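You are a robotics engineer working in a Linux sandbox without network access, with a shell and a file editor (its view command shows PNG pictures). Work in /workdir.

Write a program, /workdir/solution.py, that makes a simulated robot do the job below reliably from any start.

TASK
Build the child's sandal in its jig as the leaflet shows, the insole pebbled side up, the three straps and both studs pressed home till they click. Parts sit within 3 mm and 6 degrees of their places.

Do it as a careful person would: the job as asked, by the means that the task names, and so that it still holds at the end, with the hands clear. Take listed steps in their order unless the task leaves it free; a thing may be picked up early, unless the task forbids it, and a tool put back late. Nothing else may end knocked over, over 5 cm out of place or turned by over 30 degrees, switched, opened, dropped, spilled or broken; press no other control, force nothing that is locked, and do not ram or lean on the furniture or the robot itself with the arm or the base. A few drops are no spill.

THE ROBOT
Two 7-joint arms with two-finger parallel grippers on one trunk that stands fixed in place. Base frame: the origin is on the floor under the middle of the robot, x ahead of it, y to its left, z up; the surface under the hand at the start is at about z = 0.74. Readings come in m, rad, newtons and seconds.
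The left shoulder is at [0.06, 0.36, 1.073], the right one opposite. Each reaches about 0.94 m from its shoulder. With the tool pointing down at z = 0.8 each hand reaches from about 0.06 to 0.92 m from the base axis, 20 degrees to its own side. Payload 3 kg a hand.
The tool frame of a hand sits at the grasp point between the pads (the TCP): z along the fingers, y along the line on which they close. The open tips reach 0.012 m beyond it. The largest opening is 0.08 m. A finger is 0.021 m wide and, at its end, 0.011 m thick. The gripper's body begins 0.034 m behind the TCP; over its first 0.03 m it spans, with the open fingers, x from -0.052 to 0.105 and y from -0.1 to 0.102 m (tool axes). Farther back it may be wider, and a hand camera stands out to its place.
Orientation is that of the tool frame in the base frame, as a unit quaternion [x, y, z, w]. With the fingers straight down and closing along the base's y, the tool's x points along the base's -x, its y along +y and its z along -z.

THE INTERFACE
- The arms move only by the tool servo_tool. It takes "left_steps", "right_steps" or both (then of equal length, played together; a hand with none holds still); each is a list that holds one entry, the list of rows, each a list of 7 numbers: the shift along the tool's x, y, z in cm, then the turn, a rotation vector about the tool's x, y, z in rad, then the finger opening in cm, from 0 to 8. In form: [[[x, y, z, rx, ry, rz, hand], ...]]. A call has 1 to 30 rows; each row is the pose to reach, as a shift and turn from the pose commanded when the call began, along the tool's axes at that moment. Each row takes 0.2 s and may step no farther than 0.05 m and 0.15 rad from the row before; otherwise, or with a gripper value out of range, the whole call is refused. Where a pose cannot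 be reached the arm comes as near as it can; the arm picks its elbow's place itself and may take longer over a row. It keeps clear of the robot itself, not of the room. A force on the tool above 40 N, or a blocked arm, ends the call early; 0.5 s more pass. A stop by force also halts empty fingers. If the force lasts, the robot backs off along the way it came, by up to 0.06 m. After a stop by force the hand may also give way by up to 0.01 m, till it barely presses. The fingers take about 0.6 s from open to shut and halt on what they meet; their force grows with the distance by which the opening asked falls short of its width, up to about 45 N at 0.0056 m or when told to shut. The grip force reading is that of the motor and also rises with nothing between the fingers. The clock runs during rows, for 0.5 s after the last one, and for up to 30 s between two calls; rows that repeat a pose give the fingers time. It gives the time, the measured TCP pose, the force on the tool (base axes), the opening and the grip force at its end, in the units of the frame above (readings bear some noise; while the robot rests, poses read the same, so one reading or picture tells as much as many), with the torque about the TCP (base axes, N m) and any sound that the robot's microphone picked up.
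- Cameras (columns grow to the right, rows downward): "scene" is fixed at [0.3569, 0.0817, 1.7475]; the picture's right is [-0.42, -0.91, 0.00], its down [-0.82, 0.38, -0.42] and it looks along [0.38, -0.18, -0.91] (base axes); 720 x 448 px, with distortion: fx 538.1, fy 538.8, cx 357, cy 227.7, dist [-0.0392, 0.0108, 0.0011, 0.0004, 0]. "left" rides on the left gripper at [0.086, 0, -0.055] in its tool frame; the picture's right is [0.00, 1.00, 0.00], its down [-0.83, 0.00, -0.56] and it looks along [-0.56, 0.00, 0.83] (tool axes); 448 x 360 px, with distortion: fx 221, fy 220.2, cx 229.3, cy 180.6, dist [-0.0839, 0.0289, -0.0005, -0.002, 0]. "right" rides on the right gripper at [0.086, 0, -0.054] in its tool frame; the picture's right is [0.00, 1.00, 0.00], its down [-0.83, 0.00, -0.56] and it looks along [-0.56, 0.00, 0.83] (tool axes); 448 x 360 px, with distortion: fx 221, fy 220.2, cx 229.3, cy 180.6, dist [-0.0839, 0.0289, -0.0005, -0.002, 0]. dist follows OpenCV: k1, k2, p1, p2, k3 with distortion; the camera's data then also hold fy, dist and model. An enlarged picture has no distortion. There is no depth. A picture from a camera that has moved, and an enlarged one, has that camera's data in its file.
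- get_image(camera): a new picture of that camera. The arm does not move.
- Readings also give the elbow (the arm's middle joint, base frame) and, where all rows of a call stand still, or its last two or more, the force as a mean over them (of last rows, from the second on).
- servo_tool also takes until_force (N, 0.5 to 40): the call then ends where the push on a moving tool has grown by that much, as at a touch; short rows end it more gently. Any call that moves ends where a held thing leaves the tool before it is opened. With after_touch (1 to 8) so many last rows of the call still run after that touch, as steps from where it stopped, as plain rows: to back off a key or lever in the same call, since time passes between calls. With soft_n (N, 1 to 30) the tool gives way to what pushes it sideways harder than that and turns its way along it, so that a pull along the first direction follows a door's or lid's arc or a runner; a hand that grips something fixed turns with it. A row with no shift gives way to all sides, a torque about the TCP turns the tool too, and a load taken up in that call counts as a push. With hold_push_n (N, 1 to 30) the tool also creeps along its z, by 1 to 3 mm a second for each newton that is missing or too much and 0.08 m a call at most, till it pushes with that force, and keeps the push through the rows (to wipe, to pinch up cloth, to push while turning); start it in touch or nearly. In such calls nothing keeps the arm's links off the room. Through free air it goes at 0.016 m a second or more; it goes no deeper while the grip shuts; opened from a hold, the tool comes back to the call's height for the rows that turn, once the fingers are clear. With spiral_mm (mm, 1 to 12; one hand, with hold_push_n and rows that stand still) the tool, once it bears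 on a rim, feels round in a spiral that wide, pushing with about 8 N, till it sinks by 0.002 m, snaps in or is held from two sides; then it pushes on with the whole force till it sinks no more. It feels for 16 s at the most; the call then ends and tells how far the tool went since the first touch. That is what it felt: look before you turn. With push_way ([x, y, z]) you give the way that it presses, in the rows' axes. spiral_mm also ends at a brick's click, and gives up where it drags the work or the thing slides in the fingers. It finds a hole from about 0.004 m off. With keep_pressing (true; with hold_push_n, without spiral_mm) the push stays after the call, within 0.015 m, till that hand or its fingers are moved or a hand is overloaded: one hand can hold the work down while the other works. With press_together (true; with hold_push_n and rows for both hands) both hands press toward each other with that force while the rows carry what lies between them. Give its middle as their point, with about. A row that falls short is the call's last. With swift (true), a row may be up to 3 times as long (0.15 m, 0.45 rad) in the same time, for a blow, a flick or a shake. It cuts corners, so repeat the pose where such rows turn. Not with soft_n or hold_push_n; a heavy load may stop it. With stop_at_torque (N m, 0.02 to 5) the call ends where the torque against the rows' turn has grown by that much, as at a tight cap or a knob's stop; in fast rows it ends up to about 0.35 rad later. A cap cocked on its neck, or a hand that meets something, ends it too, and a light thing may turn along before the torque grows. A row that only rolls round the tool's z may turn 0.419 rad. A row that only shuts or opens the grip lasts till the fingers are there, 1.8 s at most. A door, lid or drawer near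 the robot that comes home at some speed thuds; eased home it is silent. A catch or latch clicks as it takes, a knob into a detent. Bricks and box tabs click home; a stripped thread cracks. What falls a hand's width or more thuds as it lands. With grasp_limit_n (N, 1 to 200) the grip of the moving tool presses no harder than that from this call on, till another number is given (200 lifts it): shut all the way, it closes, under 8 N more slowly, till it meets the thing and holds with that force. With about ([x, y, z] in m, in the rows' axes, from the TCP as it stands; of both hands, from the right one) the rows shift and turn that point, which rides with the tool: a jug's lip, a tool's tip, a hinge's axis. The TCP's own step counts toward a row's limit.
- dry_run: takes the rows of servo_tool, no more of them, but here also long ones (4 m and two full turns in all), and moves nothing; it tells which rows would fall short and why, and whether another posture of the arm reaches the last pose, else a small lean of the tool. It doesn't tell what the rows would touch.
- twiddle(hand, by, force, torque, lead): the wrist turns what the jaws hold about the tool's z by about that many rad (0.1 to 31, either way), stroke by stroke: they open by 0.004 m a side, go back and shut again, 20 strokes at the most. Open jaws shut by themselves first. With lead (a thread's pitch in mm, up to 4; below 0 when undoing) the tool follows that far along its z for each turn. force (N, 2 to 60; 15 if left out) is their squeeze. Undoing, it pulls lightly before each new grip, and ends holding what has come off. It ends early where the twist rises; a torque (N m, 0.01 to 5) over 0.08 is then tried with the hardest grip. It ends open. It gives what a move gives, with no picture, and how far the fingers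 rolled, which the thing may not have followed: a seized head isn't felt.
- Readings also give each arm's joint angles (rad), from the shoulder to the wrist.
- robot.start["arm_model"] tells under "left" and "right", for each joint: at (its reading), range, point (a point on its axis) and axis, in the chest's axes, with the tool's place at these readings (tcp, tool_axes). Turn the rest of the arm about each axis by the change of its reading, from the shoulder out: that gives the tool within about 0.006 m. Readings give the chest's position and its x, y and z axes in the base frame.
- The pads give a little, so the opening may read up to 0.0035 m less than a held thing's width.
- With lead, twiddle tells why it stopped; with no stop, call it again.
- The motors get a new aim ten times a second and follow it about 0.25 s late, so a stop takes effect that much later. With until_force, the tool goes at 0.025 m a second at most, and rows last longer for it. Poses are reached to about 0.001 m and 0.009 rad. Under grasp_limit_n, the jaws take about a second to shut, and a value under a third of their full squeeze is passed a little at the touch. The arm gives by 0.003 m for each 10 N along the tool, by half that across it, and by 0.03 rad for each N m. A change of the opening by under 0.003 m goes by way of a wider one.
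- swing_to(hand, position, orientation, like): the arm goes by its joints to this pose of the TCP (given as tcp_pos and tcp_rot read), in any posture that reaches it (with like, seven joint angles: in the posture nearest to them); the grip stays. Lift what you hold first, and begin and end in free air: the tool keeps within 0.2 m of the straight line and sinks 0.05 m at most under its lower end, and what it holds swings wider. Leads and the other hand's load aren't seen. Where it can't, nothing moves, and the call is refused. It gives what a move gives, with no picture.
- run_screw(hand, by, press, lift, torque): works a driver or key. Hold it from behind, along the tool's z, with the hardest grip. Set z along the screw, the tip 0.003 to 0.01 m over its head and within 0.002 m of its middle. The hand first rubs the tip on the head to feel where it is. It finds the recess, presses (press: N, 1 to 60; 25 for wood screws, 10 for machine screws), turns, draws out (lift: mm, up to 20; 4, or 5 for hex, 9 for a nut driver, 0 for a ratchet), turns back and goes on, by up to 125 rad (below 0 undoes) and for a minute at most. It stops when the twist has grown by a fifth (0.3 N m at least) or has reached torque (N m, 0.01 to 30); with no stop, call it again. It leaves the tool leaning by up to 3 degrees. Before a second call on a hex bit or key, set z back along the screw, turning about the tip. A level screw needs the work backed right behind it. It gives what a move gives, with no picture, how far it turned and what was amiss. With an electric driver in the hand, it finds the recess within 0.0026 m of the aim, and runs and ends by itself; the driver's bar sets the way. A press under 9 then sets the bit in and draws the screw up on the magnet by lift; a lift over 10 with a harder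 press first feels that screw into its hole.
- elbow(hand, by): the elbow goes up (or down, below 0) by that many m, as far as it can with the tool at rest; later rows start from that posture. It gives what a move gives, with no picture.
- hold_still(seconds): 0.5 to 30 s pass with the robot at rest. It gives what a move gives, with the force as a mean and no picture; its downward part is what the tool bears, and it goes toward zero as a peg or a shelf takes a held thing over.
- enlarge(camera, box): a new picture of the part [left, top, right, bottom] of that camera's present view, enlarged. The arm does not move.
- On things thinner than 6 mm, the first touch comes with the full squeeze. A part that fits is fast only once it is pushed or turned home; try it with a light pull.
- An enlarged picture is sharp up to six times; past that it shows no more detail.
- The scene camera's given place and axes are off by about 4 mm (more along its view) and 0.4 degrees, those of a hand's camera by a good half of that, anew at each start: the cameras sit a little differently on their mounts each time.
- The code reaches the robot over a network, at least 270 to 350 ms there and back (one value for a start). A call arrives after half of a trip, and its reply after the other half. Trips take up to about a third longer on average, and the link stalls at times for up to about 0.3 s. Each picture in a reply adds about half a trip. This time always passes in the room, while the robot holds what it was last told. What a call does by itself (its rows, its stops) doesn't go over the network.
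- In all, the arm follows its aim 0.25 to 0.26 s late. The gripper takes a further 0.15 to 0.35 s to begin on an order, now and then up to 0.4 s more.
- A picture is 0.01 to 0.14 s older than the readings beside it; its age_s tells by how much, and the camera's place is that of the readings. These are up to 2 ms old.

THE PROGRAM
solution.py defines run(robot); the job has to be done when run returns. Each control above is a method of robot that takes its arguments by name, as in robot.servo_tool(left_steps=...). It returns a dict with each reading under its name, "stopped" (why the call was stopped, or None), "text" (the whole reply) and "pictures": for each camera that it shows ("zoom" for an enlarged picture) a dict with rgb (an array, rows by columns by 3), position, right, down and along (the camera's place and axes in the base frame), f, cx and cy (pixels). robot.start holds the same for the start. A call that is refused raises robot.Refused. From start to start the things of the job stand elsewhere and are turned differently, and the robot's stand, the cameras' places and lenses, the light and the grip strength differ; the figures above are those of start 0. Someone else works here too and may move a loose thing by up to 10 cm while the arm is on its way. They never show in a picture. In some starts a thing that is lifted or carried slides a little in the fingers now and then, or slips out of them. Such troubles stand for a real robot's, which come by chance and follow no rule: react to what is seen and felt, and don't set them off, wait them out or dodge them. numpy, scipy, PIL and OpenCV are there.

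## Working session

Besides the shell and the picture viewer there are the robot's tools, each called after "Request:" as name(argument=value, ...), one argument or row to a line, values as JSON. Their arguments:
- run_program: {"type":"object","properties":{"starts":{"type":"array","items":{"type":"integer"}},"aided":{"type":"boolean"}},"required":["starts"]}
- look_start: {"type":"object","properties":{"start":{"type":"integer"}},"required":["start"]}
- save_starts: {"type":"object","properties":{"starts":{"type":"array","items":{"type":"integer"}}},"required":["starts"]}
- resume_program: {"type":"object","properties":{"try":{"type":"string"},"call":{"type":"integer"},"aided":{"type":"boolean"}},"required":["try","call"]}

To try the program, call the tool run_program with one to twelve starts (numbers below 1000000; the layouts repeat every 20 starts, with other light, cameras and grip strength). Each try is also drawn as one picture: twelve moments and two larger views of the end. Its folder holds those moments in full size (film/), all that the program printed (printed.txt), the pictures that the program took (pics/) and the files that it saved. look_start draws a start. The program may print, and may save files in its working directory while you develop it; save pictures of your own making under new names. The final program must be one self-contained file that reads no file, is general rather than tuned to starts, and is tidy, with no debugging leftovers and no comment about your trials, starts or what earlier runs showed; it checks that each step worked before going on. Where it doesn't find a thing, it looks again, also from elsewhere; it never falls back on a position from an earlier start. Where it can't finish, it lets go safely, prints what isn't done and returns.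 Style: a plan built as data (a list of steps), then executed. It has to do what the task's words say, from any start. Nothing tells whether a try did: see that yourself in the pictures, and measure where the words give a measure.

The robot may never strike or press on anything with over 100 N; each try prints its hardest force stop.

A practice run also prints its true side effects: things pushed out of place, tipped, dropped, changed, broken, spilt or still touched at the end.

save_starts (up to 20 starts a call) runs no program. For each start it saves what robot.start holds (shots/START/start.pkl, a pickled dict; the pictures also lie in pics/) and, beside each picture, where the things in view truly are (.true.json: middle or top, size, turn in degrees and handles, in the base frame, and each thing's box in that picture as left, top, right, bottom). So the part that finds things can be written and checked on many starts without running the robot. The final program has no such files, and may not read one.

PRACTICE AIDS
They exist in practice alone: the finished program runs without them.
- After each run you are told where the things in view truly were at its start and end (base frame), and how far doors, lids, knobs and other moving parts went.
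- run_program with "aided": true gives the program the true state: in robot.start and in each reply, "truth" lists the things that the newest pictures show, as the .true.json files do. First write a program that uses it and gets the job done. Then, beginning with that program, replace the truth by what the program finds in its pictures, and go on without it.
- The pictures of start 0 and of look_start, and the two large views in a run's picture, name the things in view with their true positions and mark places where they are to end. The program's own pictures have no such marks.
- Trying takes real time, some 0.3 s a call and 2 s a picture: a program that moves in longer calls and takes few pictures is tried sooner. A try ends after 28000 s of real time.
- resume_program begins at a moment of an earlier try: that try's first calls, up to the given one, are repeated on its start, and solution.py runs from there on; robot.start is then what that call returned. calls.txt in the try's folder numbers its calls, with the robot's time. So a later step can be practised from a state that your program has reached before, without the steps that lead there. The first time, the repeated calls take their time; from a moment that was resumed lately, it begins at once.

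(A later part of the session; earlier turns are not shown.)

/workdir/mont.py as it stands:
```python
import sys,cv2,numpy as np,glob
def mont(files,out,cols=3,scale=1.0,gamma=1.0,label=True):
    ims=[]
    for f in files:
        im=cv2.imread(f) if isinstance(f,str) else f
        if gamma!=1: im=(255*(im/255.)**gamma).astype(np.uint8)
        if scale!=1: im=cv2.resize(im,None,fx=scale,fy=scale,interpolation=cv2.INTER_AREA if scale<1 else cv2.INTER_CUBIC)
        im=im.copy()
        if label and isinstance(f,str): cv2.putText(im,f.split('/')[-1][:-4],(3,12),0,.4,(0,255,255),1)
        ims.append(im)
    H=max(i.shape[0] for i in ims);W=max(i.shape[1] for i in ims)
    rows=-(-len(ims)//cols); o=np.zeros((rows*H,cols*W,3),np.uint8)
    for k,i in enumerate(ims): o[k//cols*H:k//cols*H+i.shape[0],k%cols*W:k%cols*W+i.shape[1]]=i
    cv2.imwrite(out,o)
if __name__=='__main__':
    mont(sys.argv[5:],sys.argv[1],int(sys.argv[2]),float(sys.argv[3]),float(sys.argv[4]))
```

Request:
run_program(
  starts=[128,112,113,114,115,116,117,118,119,120],
)

```text
start 128: the program ran to its end; ended at 831 s after 463 calls; force stops 0; side effects: none; picture: runs/049_start128/film.png
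truly, at the start (base frame, m): sandal jig middle [0.565, -0.035, 0.751], turned -90.0 degrees; sandal sole middle [0.565, 0.124, 0.769], turned -90.0 degrees; heel ring middle [0.46, -0.345, 0.76], turned -90.0 degrees; heel core middle [0.45, -0.285, 0.76], turned -90.0 degrees; shank middle [0.54, -0.345, 0.76], turned -90.0 degrees; ball cushion middle [0.617, -0.34, 0.76], turned -90.0 degrees; sandal insole middle [0.565, 0.249, 0.762], turned -90.0 degrees; toe strap middle [0.535, -0.434, 0.766], turned 77.0 degrees; instep strap middle [0.593, -0.276, 0.782], turned -3.0 degrees; heel strap middle [0.877, -0.306, 0.752], turned 55.0 degrees; pink stud middle [0.635, -0.399, 0.746], turned -171.0 degrees; yellow stud middle [0.473, -0.418, 0.746], turned -104.0 degrees; strap board middle [0.565, -0.255, 0.766], turned -90.0 degrees; sandal leaflet middle [0.851, 0.001, 0.873], turned -91.0 degrees; sole board middle [0.565, 0.185, 0.749], turned -90.0 degrees; yellow duster middle [0.551, -0.624, 0.754]
truly, at the end (base frame, m): sandal jig middle [0.565, -0.035, 0.751], turned -90.0 degrees; sandal sole middle [0.564, -0.037, 0.763], turned -90.0 degrees; sandal insole middle [0.564, -0.036, 0.772], turned -90.0 degrees; toe strap middle [0.618, -0.037, 0.788], turned 90.0 degrees; instep strap middle [0.578, -0.034, 0.796], turned 90.0 degrees; heel strap middle [0.485, -0.035, 0.791], turned -90.0 degrees; pink stud middle [0.618, -0.037, 0.814], turned 103.0 degrees; yellow stud middle [0.578, -0.034, 0.83], turned 138.0 degrees; yellow-banded insole pair middle [0.444, 0.57, 0.749], turned -177.0 degrees; green-banded insole pair middle [0.538, 0.57, 0.749], turned 178.0 degrees; yellow duster middle [0.551, -0.624, 0.754]; orange-banded insole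 pair middle [0.632, 0.57, 0.749], turned -178.0 degrees; sample box right inner wall middle [0.539, 0.753, 0.741], turned to 0.0 degrees (shut 90.0, open 0.0); sample box right wall top middle [0.539, 0.792, 0.741], turned to 0.0 degrees (shut 90.0, open 0.0); sample label middle [0.733, 0.555, 0.815], turned -90.0 degrees; sample box right front ear middle [0.448, 0.847, 0.741], turned to -0.0 degrees (shut 90.0, open 0.0)
truly, parts that move: sample box right inner wall turns from 90 (shut) to 0 (open) degrees: 0 at the start, 0 to 0 on the way, 0 at the end; sample box right wall top turns from 90 (shut) to 0 (open) degrees: 0 at the start, 0 to 0 on the way, 0 at the end; sample box right front ear turns from 90 (shut) to 0 (open) degrees: -0 at the start, -0 to -0 on the way, -0 at the end
The sandal is built.

start 112: the program ran to its end; ended at 798 s after 442 calls; force stops 0; side effects: none; picture: runs/049_start112/film.png
truly, at the start (base frame, m): sandal jig middle [0.615, -0.035, 0.751], turned -90.0 degrees; sandal sole middle [0.654, 0.123, 0.769], turned -92.0 degrees; heel ring middle [0.506, -0.342, 0.76], turned -90.0 degrees; heel core middle [0.496, -0.282, 0.76], turned -90.0 degrees; shank middle [0.586, -0.343, 0.76], turned -90.0 degrees; ball cushion middle [0.663, -0.338, 0.76], turned -90.0 degrees; sandal insole middle [0.657, 0.248, 0.762], turned -92.0 degrees; toe strap middle [0.65, -0.226, 0.774], turned -66.0 degrees; instep strap middle [0.733, -0.419, 0.774], turned -176.0 degrees; heel strap middle [0.502, -0.426, 0.752], turned 112.0 degrees; pink stud middle [0.579, -0.217, 0.754], turned 101.0 degrees; yellow stud middle [0.767, -0.324, 0.752], turned -175.0 degrees; sole board middle [0.656, 0.184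, 0.749], turned -92.0 degrees; strap board middle [0.611, -0.253, 0.766], turned -90.0 degrees; sandal leaflet middle [0.924, -0.038, 0.873], turned -95.0 degrees; sample label middle [0.783, 0.555, 0.815], turned -90.0 degrees
truly, at the end (base frame, m): sandal jig middle [0.615, -0.035, 0.751], turned -90.0 degrees; sandal sole middle [0.614, -0.035, 0.763], turned -89.0 degrees; sandal insole middle [0.615, -0.035, 0.772], turned -90.0 degrees; toe strap middle [0.668, -0.035, 0.788], turned -89.0 degrees; instep strap middle [0.628, -0.032, 0.796], turned -89.0 degrees; heel strap middle [0.535, -0.034, 0.791], turned -89.0 degrees; pink stud middle [0.668, -0.035, 0.814], turned -90.0 degrees; yellow stud middle [0.628, -0.032, 0.83], turned 170.0 degrees; yellow-banded insole pair middle [0.494, 0.569, 0.749], turned -177.0 degrees; green-banded insole pair middle [0.588, 0.57, 0.749], turned 178.0 degrees; yellow duster middle [0.6, -0.624, 0.754]; sample box right inner wall middle [0.59, 0.753, 0.741], turned to 0.0 degrees (shut 90.0, open 0.0); orange-banded insole pair middle [0.682, 0.569, 0.749], turned -178.0 degrees; sample box right front ear middle [0.498, 0.847, 0.741], turned to -0.0 degrees (shut 90.0, open 0.0); sample box right wall top middle [0.59, 0.792, 0.741], turned to 0.0 degrees (shut 90.0, open 0.0); sample box right outer wall middle [0.59, 0.832, 0.741], turned to -0.0 degrees (shut 90.0, open 0.0)
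truly, parts that move: sample box right inner wall turns from 90 (shut) to 0 (open) degrees: 0 at the start, 0 to 0 on the way, 0 at the end; sample box right front ear turns from 90 (shut) to 0 (open) degrees: -0 at the start, -0 to -0 on the way, -0 at the end; sample box right wall top turns from 90 (shut) to 0 (open) degrees: 0 at the start, 0 to 0 on the way, 0 at the end; sample box right outer wall turns from 90 (shut) to 0 (open) degrees: -0 at the start, -0 to -0 on the way, -0 at the end
The sandal is built.

start 113: the program ran to its end; ended at 864 s after 492 calls; force stops 0; side effects: none; picture: runs/049_start113/film.png
truly, at the start (base frame, m): sandal jig middle [0.615, 0.065, 0.751], turned -90.0 degrees; sandal sole middle [0.682, 0.236, 0.77], turned -87.0 degrees; heel ring middle [0.51, -0.245, 0.76], turned -90.0 degrees; heel core middle [0.5, -0.185, 0.76], turned -90.0 degrees; shank middle [0.59, -0.245, 0.76], turned -90.0 degrees; ball cushion middle [0.667, -0.24, 0.76], turned -90.0 degrees; sandal insole middle [0.628, 0.349, 0.762], turned -92.0 degrees; toe strap middle [0.879, -0.256, 0.766], turned 4.0 degrees; instep strap middle [0.74, -0.185, 0.779], turned 148.0 degrees; heel strap middle [0.657, -0.336, 0.752], turned 83.0 degrees; pink stud middle [0.598, -0.186, 0.754], turned -130.0 degrees; yellow stud middle [0.656, -0.174, 0.754], turned -21.0 degrees; sole board middle [0.626, 0.285, 0.749], turned -92.0 degrees; strap board middle [0.615, -0.155, 0.766], turned -90.0 degrees; yellow duster middle [0.6, -0.524, 0.754]; green buffing cloth middle [0.765, -0.532, 0.762]
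truly, at the end (base frame, m): sandal jig middle [0.615, 0.065, 0.751], turned -90.0 degrees; sandal sole middle [0.614, 0.064, 0.763], turned -90.0 degrees; ball cushion middle [0.66, 0.064, 0.764], turned -89.0 degrees; sandal insole middle [0.615, 0.064, 0.772], turned -90.0 degrees; toe strap middle [0.668, 0.064, 0.788], turned -90.0 degrees; instep strap middle [0.628, 0.067, 0.796], turned 91.0 degrees; heel strap middle [0.535, 0.065, 0.791], turned -89.0 degrees; pink stud middle [0.668, 0.064, 0.814], turned 48.0 degrees; yellow stud middle [0.628, 0.067, 0.83], turned 49.0 degrees; yellow-banded insole pair middle [0.494, 0.669, 0.749], turned -177.0 degrees; yellow duster middle [0.6, -0.524, 0.754]; green-banded insole pair middle [0.588, 0.67, 0.749], turned 178.0 degrees; orange-banded insole pair middle [0.682, 0.669, 0.749], turned -178.0 degrees; sole board middle [0.626, 0.285, 0.749], turned -92.0 degrees; sample box right inner wall middle [0.59, 0.853, 0.741], turned to 0.0 degrees (shut 90.0, open 0.0)
truly, parts that move: sample box right inner wall turns from 90 (shut) to 0 (open) degrees: 0 at the start, 0 to 0 on the way, 0 at the end
The sandal is built.

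start 114: the program ran to its end; ended at 846 s after 456 calls; force stops 0; side effects: none; picture: runs/049_start114/film.png
truly, at the start (base frame, m): sandal jig middle [0.615, 0.015, 0.751], turned -90.0 degrees; sandal sole middle [0.552, 0.171, 0.766], turned 103.0 degrees; heel ring middle [0.51, -0.295, 0.76], turned -90.0 degrees; heel core middle [0.5, -0.235, 0.76], turned -90.0 degrees; shank middle [0.59, -0.295, 0.76], turned -90.0 degrees; ball cushion middle [0.667, -0.29, 0.76], turned -90.0 degrees; sandal insole middle [0.629, 0.3, 0.762], turned -86.0 degrees; toe strap middle [0.591, -0.087, 0.774], turned 9.0 degrees; instep strap middle [0.793, -0.36, 0.774], turned 154.0 degrees; heel strap middle [0.489, -0.103, 0.757], turned 148.0 degrees; pink stud middle [0.613, -0.21, 0.754], turned 157.0 degrees; yellow stud middle [0.552, -0.355, 0.746], turned -69.0 degrees; sole board middle [0.634, 0.236, 0.749], turned -86.0 degrees; strap board middle [0.615, -0.205, 0.766], turned -90.0 degrees; yellow duster middle [0.6, -0.574, 0.754]
truly, at the end (base frame, m): sandal jig middle [0.615, 0.015, 0.751], turned -90.0 degrees; sandal sole middle [0.614, 0.014, 0.763], turned -90.0 degrees; sandal insole middle [0.614, 0.014, 0.772], turned -90.0 degrees; toe strap middle [0.668, 0.014, 0.788], turned -90.0 degrees; instep strap middle [0.628, 0.017, 0.796], turned 90.0 degrees; heel strap middle [0.535, 0.016, 0.791], turned -90.0 degrees; pink stud middle [0.668, 0.014, 0.814], turned 161.0 degrees; yellow stud middle [0.628, 0.017, 0.83], turned 177.0 degrees; yellow duster middle [0.6, -0.574, 0.754]; green-banded insole pair middle [0.588, 0.62, 0.749], turned 178.0 degrees; orange-banded insole pair middle [0.682,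 0.619, 0.749], turned -178.0 degrees; sample label middle [0.783, 0.604, 0.815], turned -90.0 degrees
truly, parts that move: sample box right inner wall turns from 90 (shut) to 0 (open) degrees: 0 at the start, 0 to 0 on the way, 0 at the end
The sandal is built.

start 115: the program ran to its end; ended at 990 s after 561 calls; force stops 0; side effects: none; picture: runs/049_start115/film.png
truly, at the start (base frame, m): sandal jig middle [0.665, 0.015, 0.751], turned -90.0 degrees; sandal sole middle [0.645, 0.182, 0.769], turned -86.0 degrees; heel ring middle [0.574, -0.287, 0.76], turned -91.0 degrees; heel core middle [0.565, -0.227, 0.76], turned -91.0 degrees; shank middle [0.654, -0.288, 0.76], turned -91.0 degrees; ball cushion middle [0.731, -0.284, 0.76], turned -91.0 degrees; sandal insole middle [0.635, 0.307, 0.762], turned -86.0 degrees; toe strap middle [0.852, -0.223, 0.77], turned -177.0 degrees; instep strap middle [0.596, -0.378, 0.774], turned 140.0 degrees; heel strap middle [0.874, -0.293, 0.752], turned -119.0 degrees; pink stud middle [0.714, -0.223, 0.754], turned 35.0 degrees; yellow stud middle [0.641, -0.138, 0.754], turned 84.0 degrees; strap board middle [0.68, -0.198, 0.766], turned -91.0 degrees; yellow duster middle [0.651, -0.574, 0.754]; sole board middle [0.64, 0.243, 0.749], turned -86.0 degrees; green buffing cloth middle [0.815, -0.582, 0.762]
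truly, at the end (base frame, m): sandal jig middle [0.665, 0.015, 0.751], turned -90.0 degrees; sandal sole middle [0.664, 0.015, 0.763], turned -90.0 degrees; ball cushion middle [0.71, 0.015, 0.764], turned -89.0 degrees; sandal insole middle [0.664, 0.016, 0.772], turned -89.0 degrees; toe strap middle [0.718, 0.015, 0.788], turned -90.0 degrees; instep strap middle [0.678, 0.018, 0.796], turned 91.0 degrees; heel strap middle [0.585, 0.016, 0.791], turned -90.0 degrees; pink stud middle [0.718, 0.015, 0.814], turned -50.0 degrees; yellow stud middle [0.678, 0.018, 0.83], turned -60.0 degrees; yellow-banded insole pair middle [0.544, 0.62, 0.749], turned -177.0 degrees; green-banded insole pair middle [0.638, 0.62, 0.749], turned 178.0 degrees; yellow duster middle [0.651, -0.574, 0.754]; orange-banded insole pair middle [0.732, 0.62, 0.749], turned -178.0 degrees
heel strap: the heel strap has slid too far in the fingers; looking again.
The sandal is built.

start 116: the program ran to its end; ended at 804 s after 446 calls; force stops 0; side effects: none; picture: runs/049_start116/film.png
truly, at the start (base frame, m): sandal jig middle [0.715, 0.065, 0.751], turned -90.0 degrees; sandal sole middle [0.721, 0.234, 0.769], turned -88.0 degrees; heel ring middle [0.61, -0.245, 0.76], turned -90.0 degrees; heel core middle [0.6, -0.185, 0.76], turned -90.0 degrees; shank middle [0.69, -0.245, 0.76], turned -90.0 degrees; ball cushion middle [0.767, -0.24, 0.76], turned -90.0 degrees; sandal insole middle [0.715, 0.359, 0.762], turned -88.0 degrees; toe strap middle [0.587, -0.101, 0.774], turned 119.0 degrees; instep strap middle [0.742, -0.054, 0.782], turned -150.0 degrees; heel strap middle [0.67, -0.187, 0.76], turned -72.0 degrees; pink stud middle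 [0.9, -0.226, 0.746], turned 134.0 degrees; yellow stud middle [0.86, -0.302, 0.746], turned -137.0 degrees; strap board middle [0.715, -0.155, 0.766], turned -90.0 degrees; sole board middle [0.718, 0.295, 0.749], turned -88.0 degrees
truly, at the end (base frame, m): sandal jig middle [0.715, 0.065, 0.751], turned -90.0 degrees; sandal sole middle [0.714, 0.064, 0.763], turned -90.0 degrees; ball cushion middle [0.761, 0.063, 0.764], turned -90.0 degrees; sandal insole middle [0.714, 0.064, 0.772], turned -90.0 degrees; toe strap middle [0.768, 0.064, 0.788], turned 90.0 degrees; instep strap middle [0.728, 0.067, 0.796], turned -90.0 degrees; heel strap middle [0.635, 0.066, 0.791], turned -90.0 degrees; pink stud middle [0.768, 0.064, 0.814], turned 148.0 degrees; yellow stud middle [0.728, 0.067, 0.83], turned -2.0 degrees; yellow-banded insole pair middle [0.594, 0.67, 0.749], turned -177.0 degrees; yellow duster middle [0.701, -0.524, 0.754]; green-banded insole pair middle [0.688, 0.67, 0.749], turned 178.0 degrees
The sandal is built.

start 117: the program ran to its end; ended at 779 s after 443 calls; force stops 0; side effects: none; picture: runs/049_start117/film.png
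truly, at the start (base frame, m): sandal jig middle [0.715, 0.015, 0.751], turned -90.0 degrees; sandal sole middle [0.739, 0.177, 0.769], turned -86.0 degrees; heel ring middle [0.604, -0.295, 0.76], turned -89.0 degrees; heel core middle [0.593, -0.235, 0.76], turned -89.0 degrees; shank middle [0.684, -0.293, 0.76], turned -89.0 degrees; ball cushion middle [0.761, -0.286, 0.76], turned -89.0 degrees; sandal insole middle [0.73, 0.302, 0.762], turned -86.0 degrees; toe strap middle [0.93, -0.244, 0.766], turned 29.0 degrees; instep strap middle [0.73, -0.093, 0.782], turned 11.0 degrees; heel strap middle [0.627, -0.154, 0.779], turned -89.0 degrees; pink stud middle [0.778, -0.137, 0.754], turned -77.0 degrees; yellow stud middle [0.88, -0.339, 0.746], turned 2.0 degrees; strap board middle [0.707, -0.203, 0.766], turned -89.0 degrees; sole board middle [0.735, 0.238, 0.749], turned -86.0 degrees
truly, at the end (base frame, m): sandal jig middle [0.715, 0.015, 0.751], turned -90.0 degrees; sandal sole middle [0.714, 0.014, 0.763], turned -90.0 degrees; ball cushion middle [0.761, 0.014, 0.764], turned -89.0 degrees; sandal insole middle [0.714, 0.014, 0.772], turned -90.0 degrees; toe strap middle [0.768, 0.014, 0.788], turned 90.0 degrees; instep strap middle [0.728, 0.017, 0.796], turned 90.0 degrees; heel strap middle [0.635, 0.015, 0.791], turned -90.0 degrees; pink stud middle [0.768, 0.014, 0.814], turned -53.0 degrees; yellow stud middle [0.728, 0.017, 0.83], turned 23.0 degrees; yellow-banded insole pair middle [0.594, 0.62, 0.749], turned -177.0 degrees; green-banded insole pair middle [0.688, 0.62, 0.749], turned 178.0 degrees; yellow duster middle [0.701, -0.574, 0.754]
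The sandal is built.

start 118: the program ran to its end; ended at 937 s after 532 calls; force stops 0; side effects: none; picture: runs/049_start118/film.png
truly, at the start (base frame, m): sandal jig middle [0.765, -0.035, 0.751], turned -90.0 degrees; sandal sole middle [0.75, 0.117, 0.769], turned -90.0 degrees; heel ring middle [0.658, -0.34, 0.76], turned -93.0 degrees; heel core middle [0.651, -0.279, 0.76], turned -93.0 degrees; shank middle [0.738, -0.344, 0.76], turned -93.0 degrees; ball cushion middle [0.815, -0.342, 0.76], turned -93.0 degrees; sandal insole middle [0.751, 0.242, 0.762], turned -90.0 degrees; toe strap middle [0.865, -0.194, 0.774], turned -98.0 degrees; instep strap middle [0.78, -0.241, 0.782], turned 160.0 degrees; heel strap middle [0.768, -0.154, 0.763], turned 92.0 degrees; pink stud middle [0.85, -0.42, 0.746], turned -114.0 degrees; yellow stud middle [0.748, -0.391, 0.746], turned 143.0 degrees; sole board middle [0.75, 0.178, 0.749], turned -90.0 degrees; strap board middle [0.767, -0.255, 0.766], turned -93.0 degrees
truly, at the end (base frame, m): sandal jig middle [0.765, -0.035, 0.751], turned -90.0 degrees; sandal sole middle [0.765, -0.035, 0.763], turned -90.0 degrees; sandal insole middle [0.766, -0.035, 0.772], turned -90.0 degrees; toe strap middle [0.819, -0.035, 0.788], turned -90.0 degrees; instep strap middle [0.779, -0.033, 0.796], turned 90.0 degrees; heel strap middle [0.686, -0.034, 0.791], turned -90.0 degrees; pink stud middle [0.819, -0.035, 0.814], turned -126.0 degrees; yellow stud middle [0.779, -0.033, 0.83], turned -129.0 degrees; yellow-banded insole pair middle [0.644, 0.569, 0.749], turned -177.0 degrees; green-banded insole pair middle [0.738, 0.57, 0.749], turned 178.0 degrees
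heel strap: the right hand was stopped (stopped in row 12 (right hand): the held thing left the tool; the commanded pose is now the measured one); looking again.
The sandal is built.

start 119: the program ran to its end; ended at 878 s after 483 calls; force stops 0; side effects: none; picture: runs/049_start119/film.png
truly, at the start (base frame, m): sandal jig middle [0.665, 0.015, 0.751], turned -90.0 degrees; sandal sole middle [0.657, 0.171, 0.769], turned 106.0 degrees; heel ring middle [0.56, -0.295, 0.76], turned -90.0 degrees; heel core middle [0.55, -0.235, 0.76], turned -90.0 degrees; shank middle [0.64, -0.295, 0.76], turned -90.0 degrees; ball cushion middle [0.717, -0.29, 0.76], turned -90.0 degrees; sandal insole middle [0.687, 0.301, 0.762], turned -90.0 degrees; toe strap middle [0.781, -0.186, 0.774], turned 56.0 degrees; instep strap middle [0.672, -0.371, 0.774], turned -100.0 degrees; heel strap middle [0.54, -0.12, 0.771], turned 41.0 degrees; pink stud middle [0.508, -0.206, 0.751], turned 90.0 degrees; yellow stud middle [0.759, -0.067, 0.751], turned -20.0 degrees; strap board middle [0.665, -0.205, 0.766], turned -90.0 degrees; sole board middle [0.688, 0.237, 0.749], turned -90.0 degrees; sandal leaflet middle [0.96, -0.027, 0.873], turned -84.0 degrees; yellow duster middle [0.651, -0.574, 0.754]
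truly, at the end (base frame, m): sandal jig middle [0.665, 0.015, 0.751], turned -90.0 degrees; sandal sole middle [0.664, 0.014, 0.763], turned -90.0 degrees; sandal insole middle [0.664, 0.014, 0.772], turned -90.0 degrees; toe strap middle [0.718, 0.013, 0.788], turned 90.0 degrees; instep strap middle [0.678, 0.016, 0.796], turned -90.0 degrees; heel strap middle [0.585, 0.016, 0.791], turned -90.0 degrees; pink stud middle [0.718, 0.013, 0.814], turned -115.0 degrees; yellow stud middle [0.678, 0.016, 0.83], turned 35.0 degrees; yellow-banded insole pair middle [0.544, 0.62, 0.749], turned -177.0 degrees; green-banded insole pair middle [0.638, 0.62, 0.749], turned 178.0 degrees; yellow duster middle [0.651, -0.574, 0.754]; orange-banded insole pair middle [0.732, 0.62, 0.749], turned -178.0 degrees; sample box right inner wall middle [0.639, 0.803, 0.741], turned to 0.0 degrees (shut 90.0, open 0.0)
truly, parts that move: sample box right inner wall turns from 90 (shut) to 0 (open) degrees: 0 at the start, 0 to 0 on the way, 0 at the end
pink stud: the pink stud has moved; looking again.
yellow stud: the right hand was stopped (stopped (right hand): the held thing left the tool; the commanded pose is now the measured one); looking again.
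The sandal is built.

start 120: the program ran to its end; ended at 920 s after 483 calls; force stops 0; side effects: none; picture: runs/049_start120/film.png
truly, at the start (base frame, m): sandal jig middle [0.765, 0.015, 0.751], turned -90.0 degrees; sandal sole middle [0.703, 0.195, 0.769], turned -76.0 degrees; heel ring middle [0.66, -0.295, 0.76], turned -90.0 degrees; heel core middle [0.65, -0.235, 0.76], turned -90.0 degrees; shank middle [0.74, -0.295, 0.76], turned -90.0 degrees; ball cushion middle [0.817, -0.29, 0.76], turned -90.0 degrees; sandal insole middle [0.761, 0.314, 0.762], turned -85.0 degrees; toe strap middle [0.692, -0.181, 0.774], turned -99.0 degrees; instep strap middle [0.883, -0.276, 0.782], turned 115.0 degrees; heel strap middle [0.637, -0.368, 0.752], turned -105.0 degrees; pink stud middle [0.937, -0.291, 0.746], turned -13.0 degrees; yellow stud middle [0.74, -0.135, 0.754], turned 86.0 degrees; sole board middle [0.766, 0.25, 0.749], turned -85.0 degrees; strap board middle [0.765, -0.205, 0.766], turned -90.0 degrees; yellow duster middle [0.75, -0.574, 0.754]
truly, at the end (base frame, m): sandal jig middle [0.765, 0.015, 0.751], turned -90.0 degrees; sandal sole middle [0.765, 0.013, 0.763], turned -90.0 degrees; sandal insole middle [0.765, 0.013, 0.772], turned -90.0 degrees; toe strap middle [0.819, 0.014, 0.788], turned -90.0 degrees; instep strap middle [0.779, 0.016, 0.796], turned -90.0 degrees; heel strap middle [0.686, 0.015, 0.791], turned -90.0 degrees; pink stud middle [0.819, 0.014, 0.814], turned -9.0 degrees; yellow stud middle [0.779, 0.016, 0.83], turned -44.0 degrees; yellow-banded insole pair middle [0.644, 0.619, 0.749], turned -177.0 degrees; green-banded insole pair middle [0.738, 0.62, 0.749],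 turned 178.0 degrees; yellow duster middle [0.75, -0.574, 0.754]
instep strap: the fingers met something by the instep strap; looking again.
The sandal is built.
```

```bash
cd /workdir && python3 dev/chk.py 049 | cut -c1-60 && python3 - <<'E'
import cv2,numpy as np
a,b=(cv2.imread(f'/workdir/pics/chk_{k}.png') for k in 'ab')
cv2.imwrite('/workdir/pics/chk_c.png',cv2.resize(np.hstack([a,b]),None,fx=.55,fy=.55,interpolation=cv2.INTER_AREA))
E
```

```text
049_start112 [(251, 340, np.float64(0.231)), (253, 339, np.f
049_start113 [(267, 340, np.float64(0.232)), (269, 340, np.f
049_start114 [(269, 340, np.float64(0.231)), (271, 340, np.f
049_start115 [(314, 340, np.float64(0.232)), (316, 342, np.f
049_start116 [(250, 342, np.float64(0.232)), (252, 340, np.f
049_start117 [(252, 342, np.float64(0.231)), (254, 340, np.f
049_start118 [(247, 340, np.float64(0.231)), (250, 342, np.f
049_start119 [(255, 340, np.float64(0.232)), (257, 340, np.f
049_start120 [(248, 342, np.float64(0.231)), (250, 340, np.f
049_start128 [(248, 340, np.float64(0.231)), (250, 340, np.f
```

View /workdir/pics/chk_c.png

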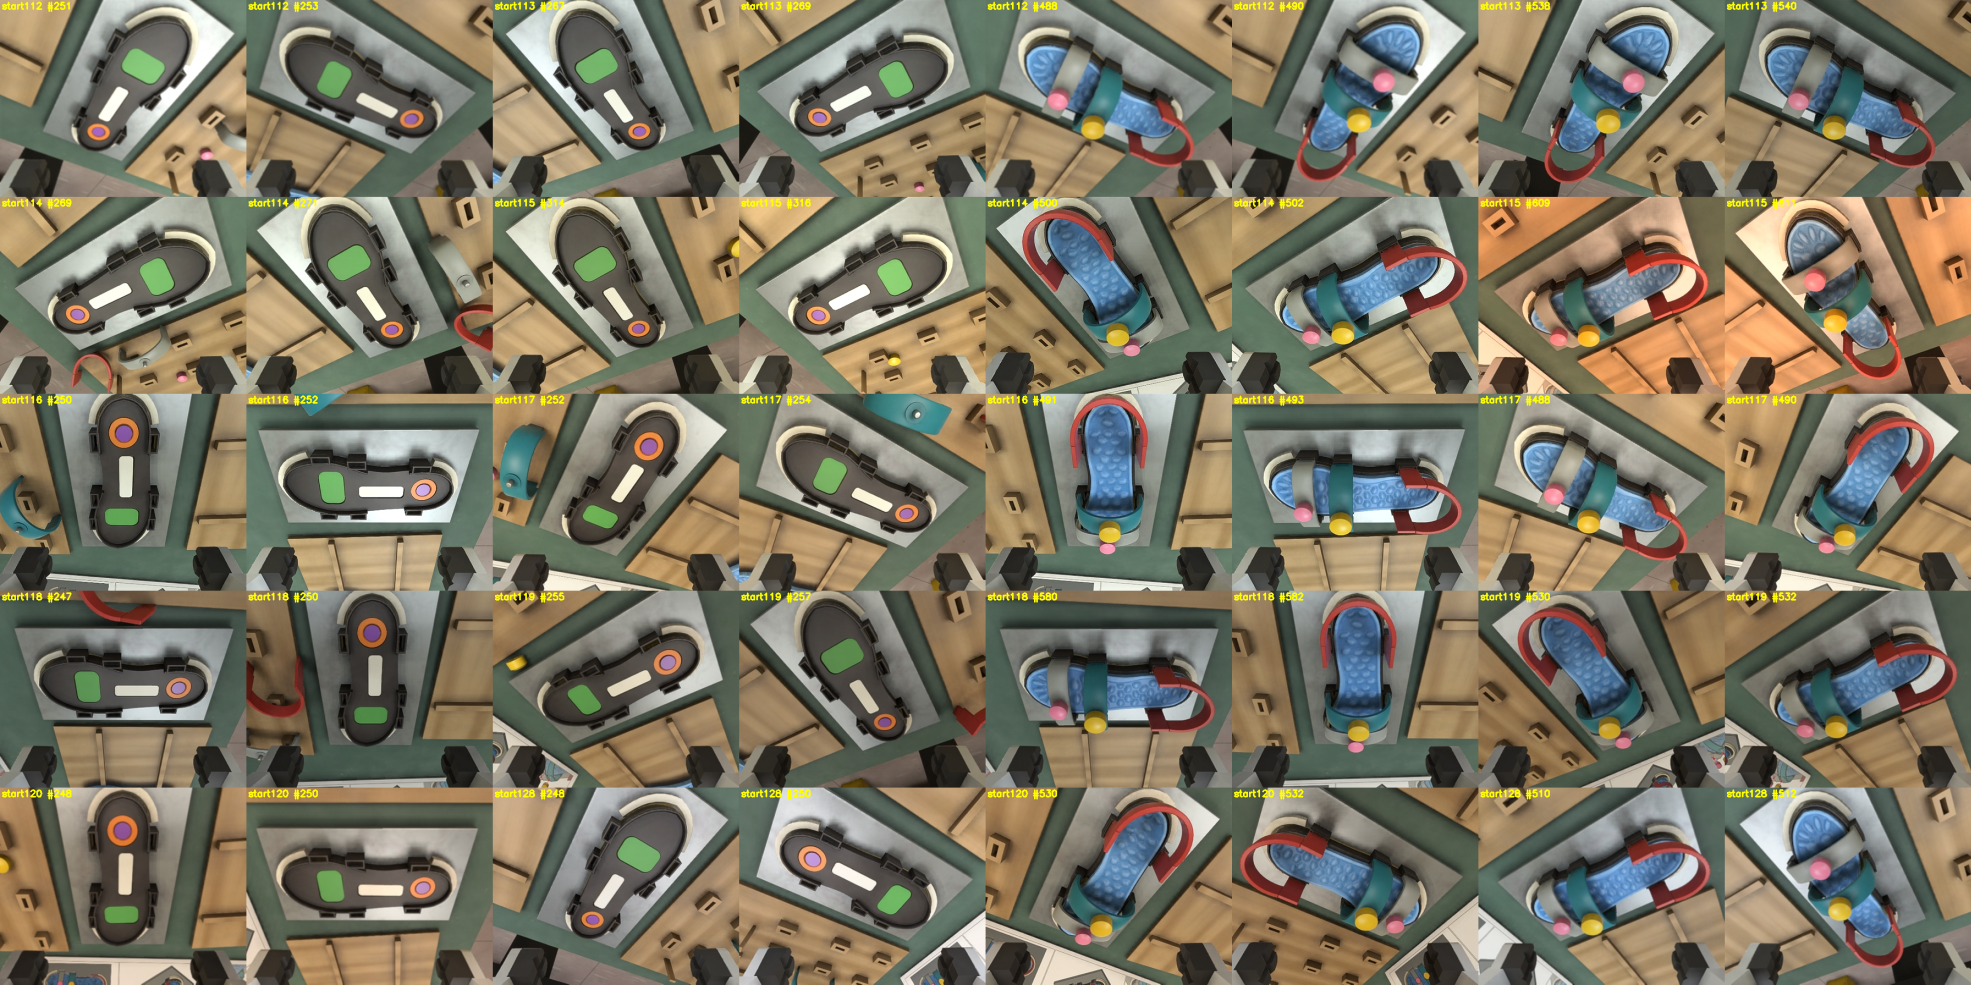

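```bash
cd /workdir && md5sum solution.py dev/final_049.py && wc -l solution.py && ls runs | tail -5
```

```text
bdaee8705f192ff09465181b9c480ae3  solution.py
bdaee8705f192ff09465181b9c480ae3  dev/final_049.py
2206 solution.py
049_start117
049_start118
049_start119
049_start120
049_start128
```

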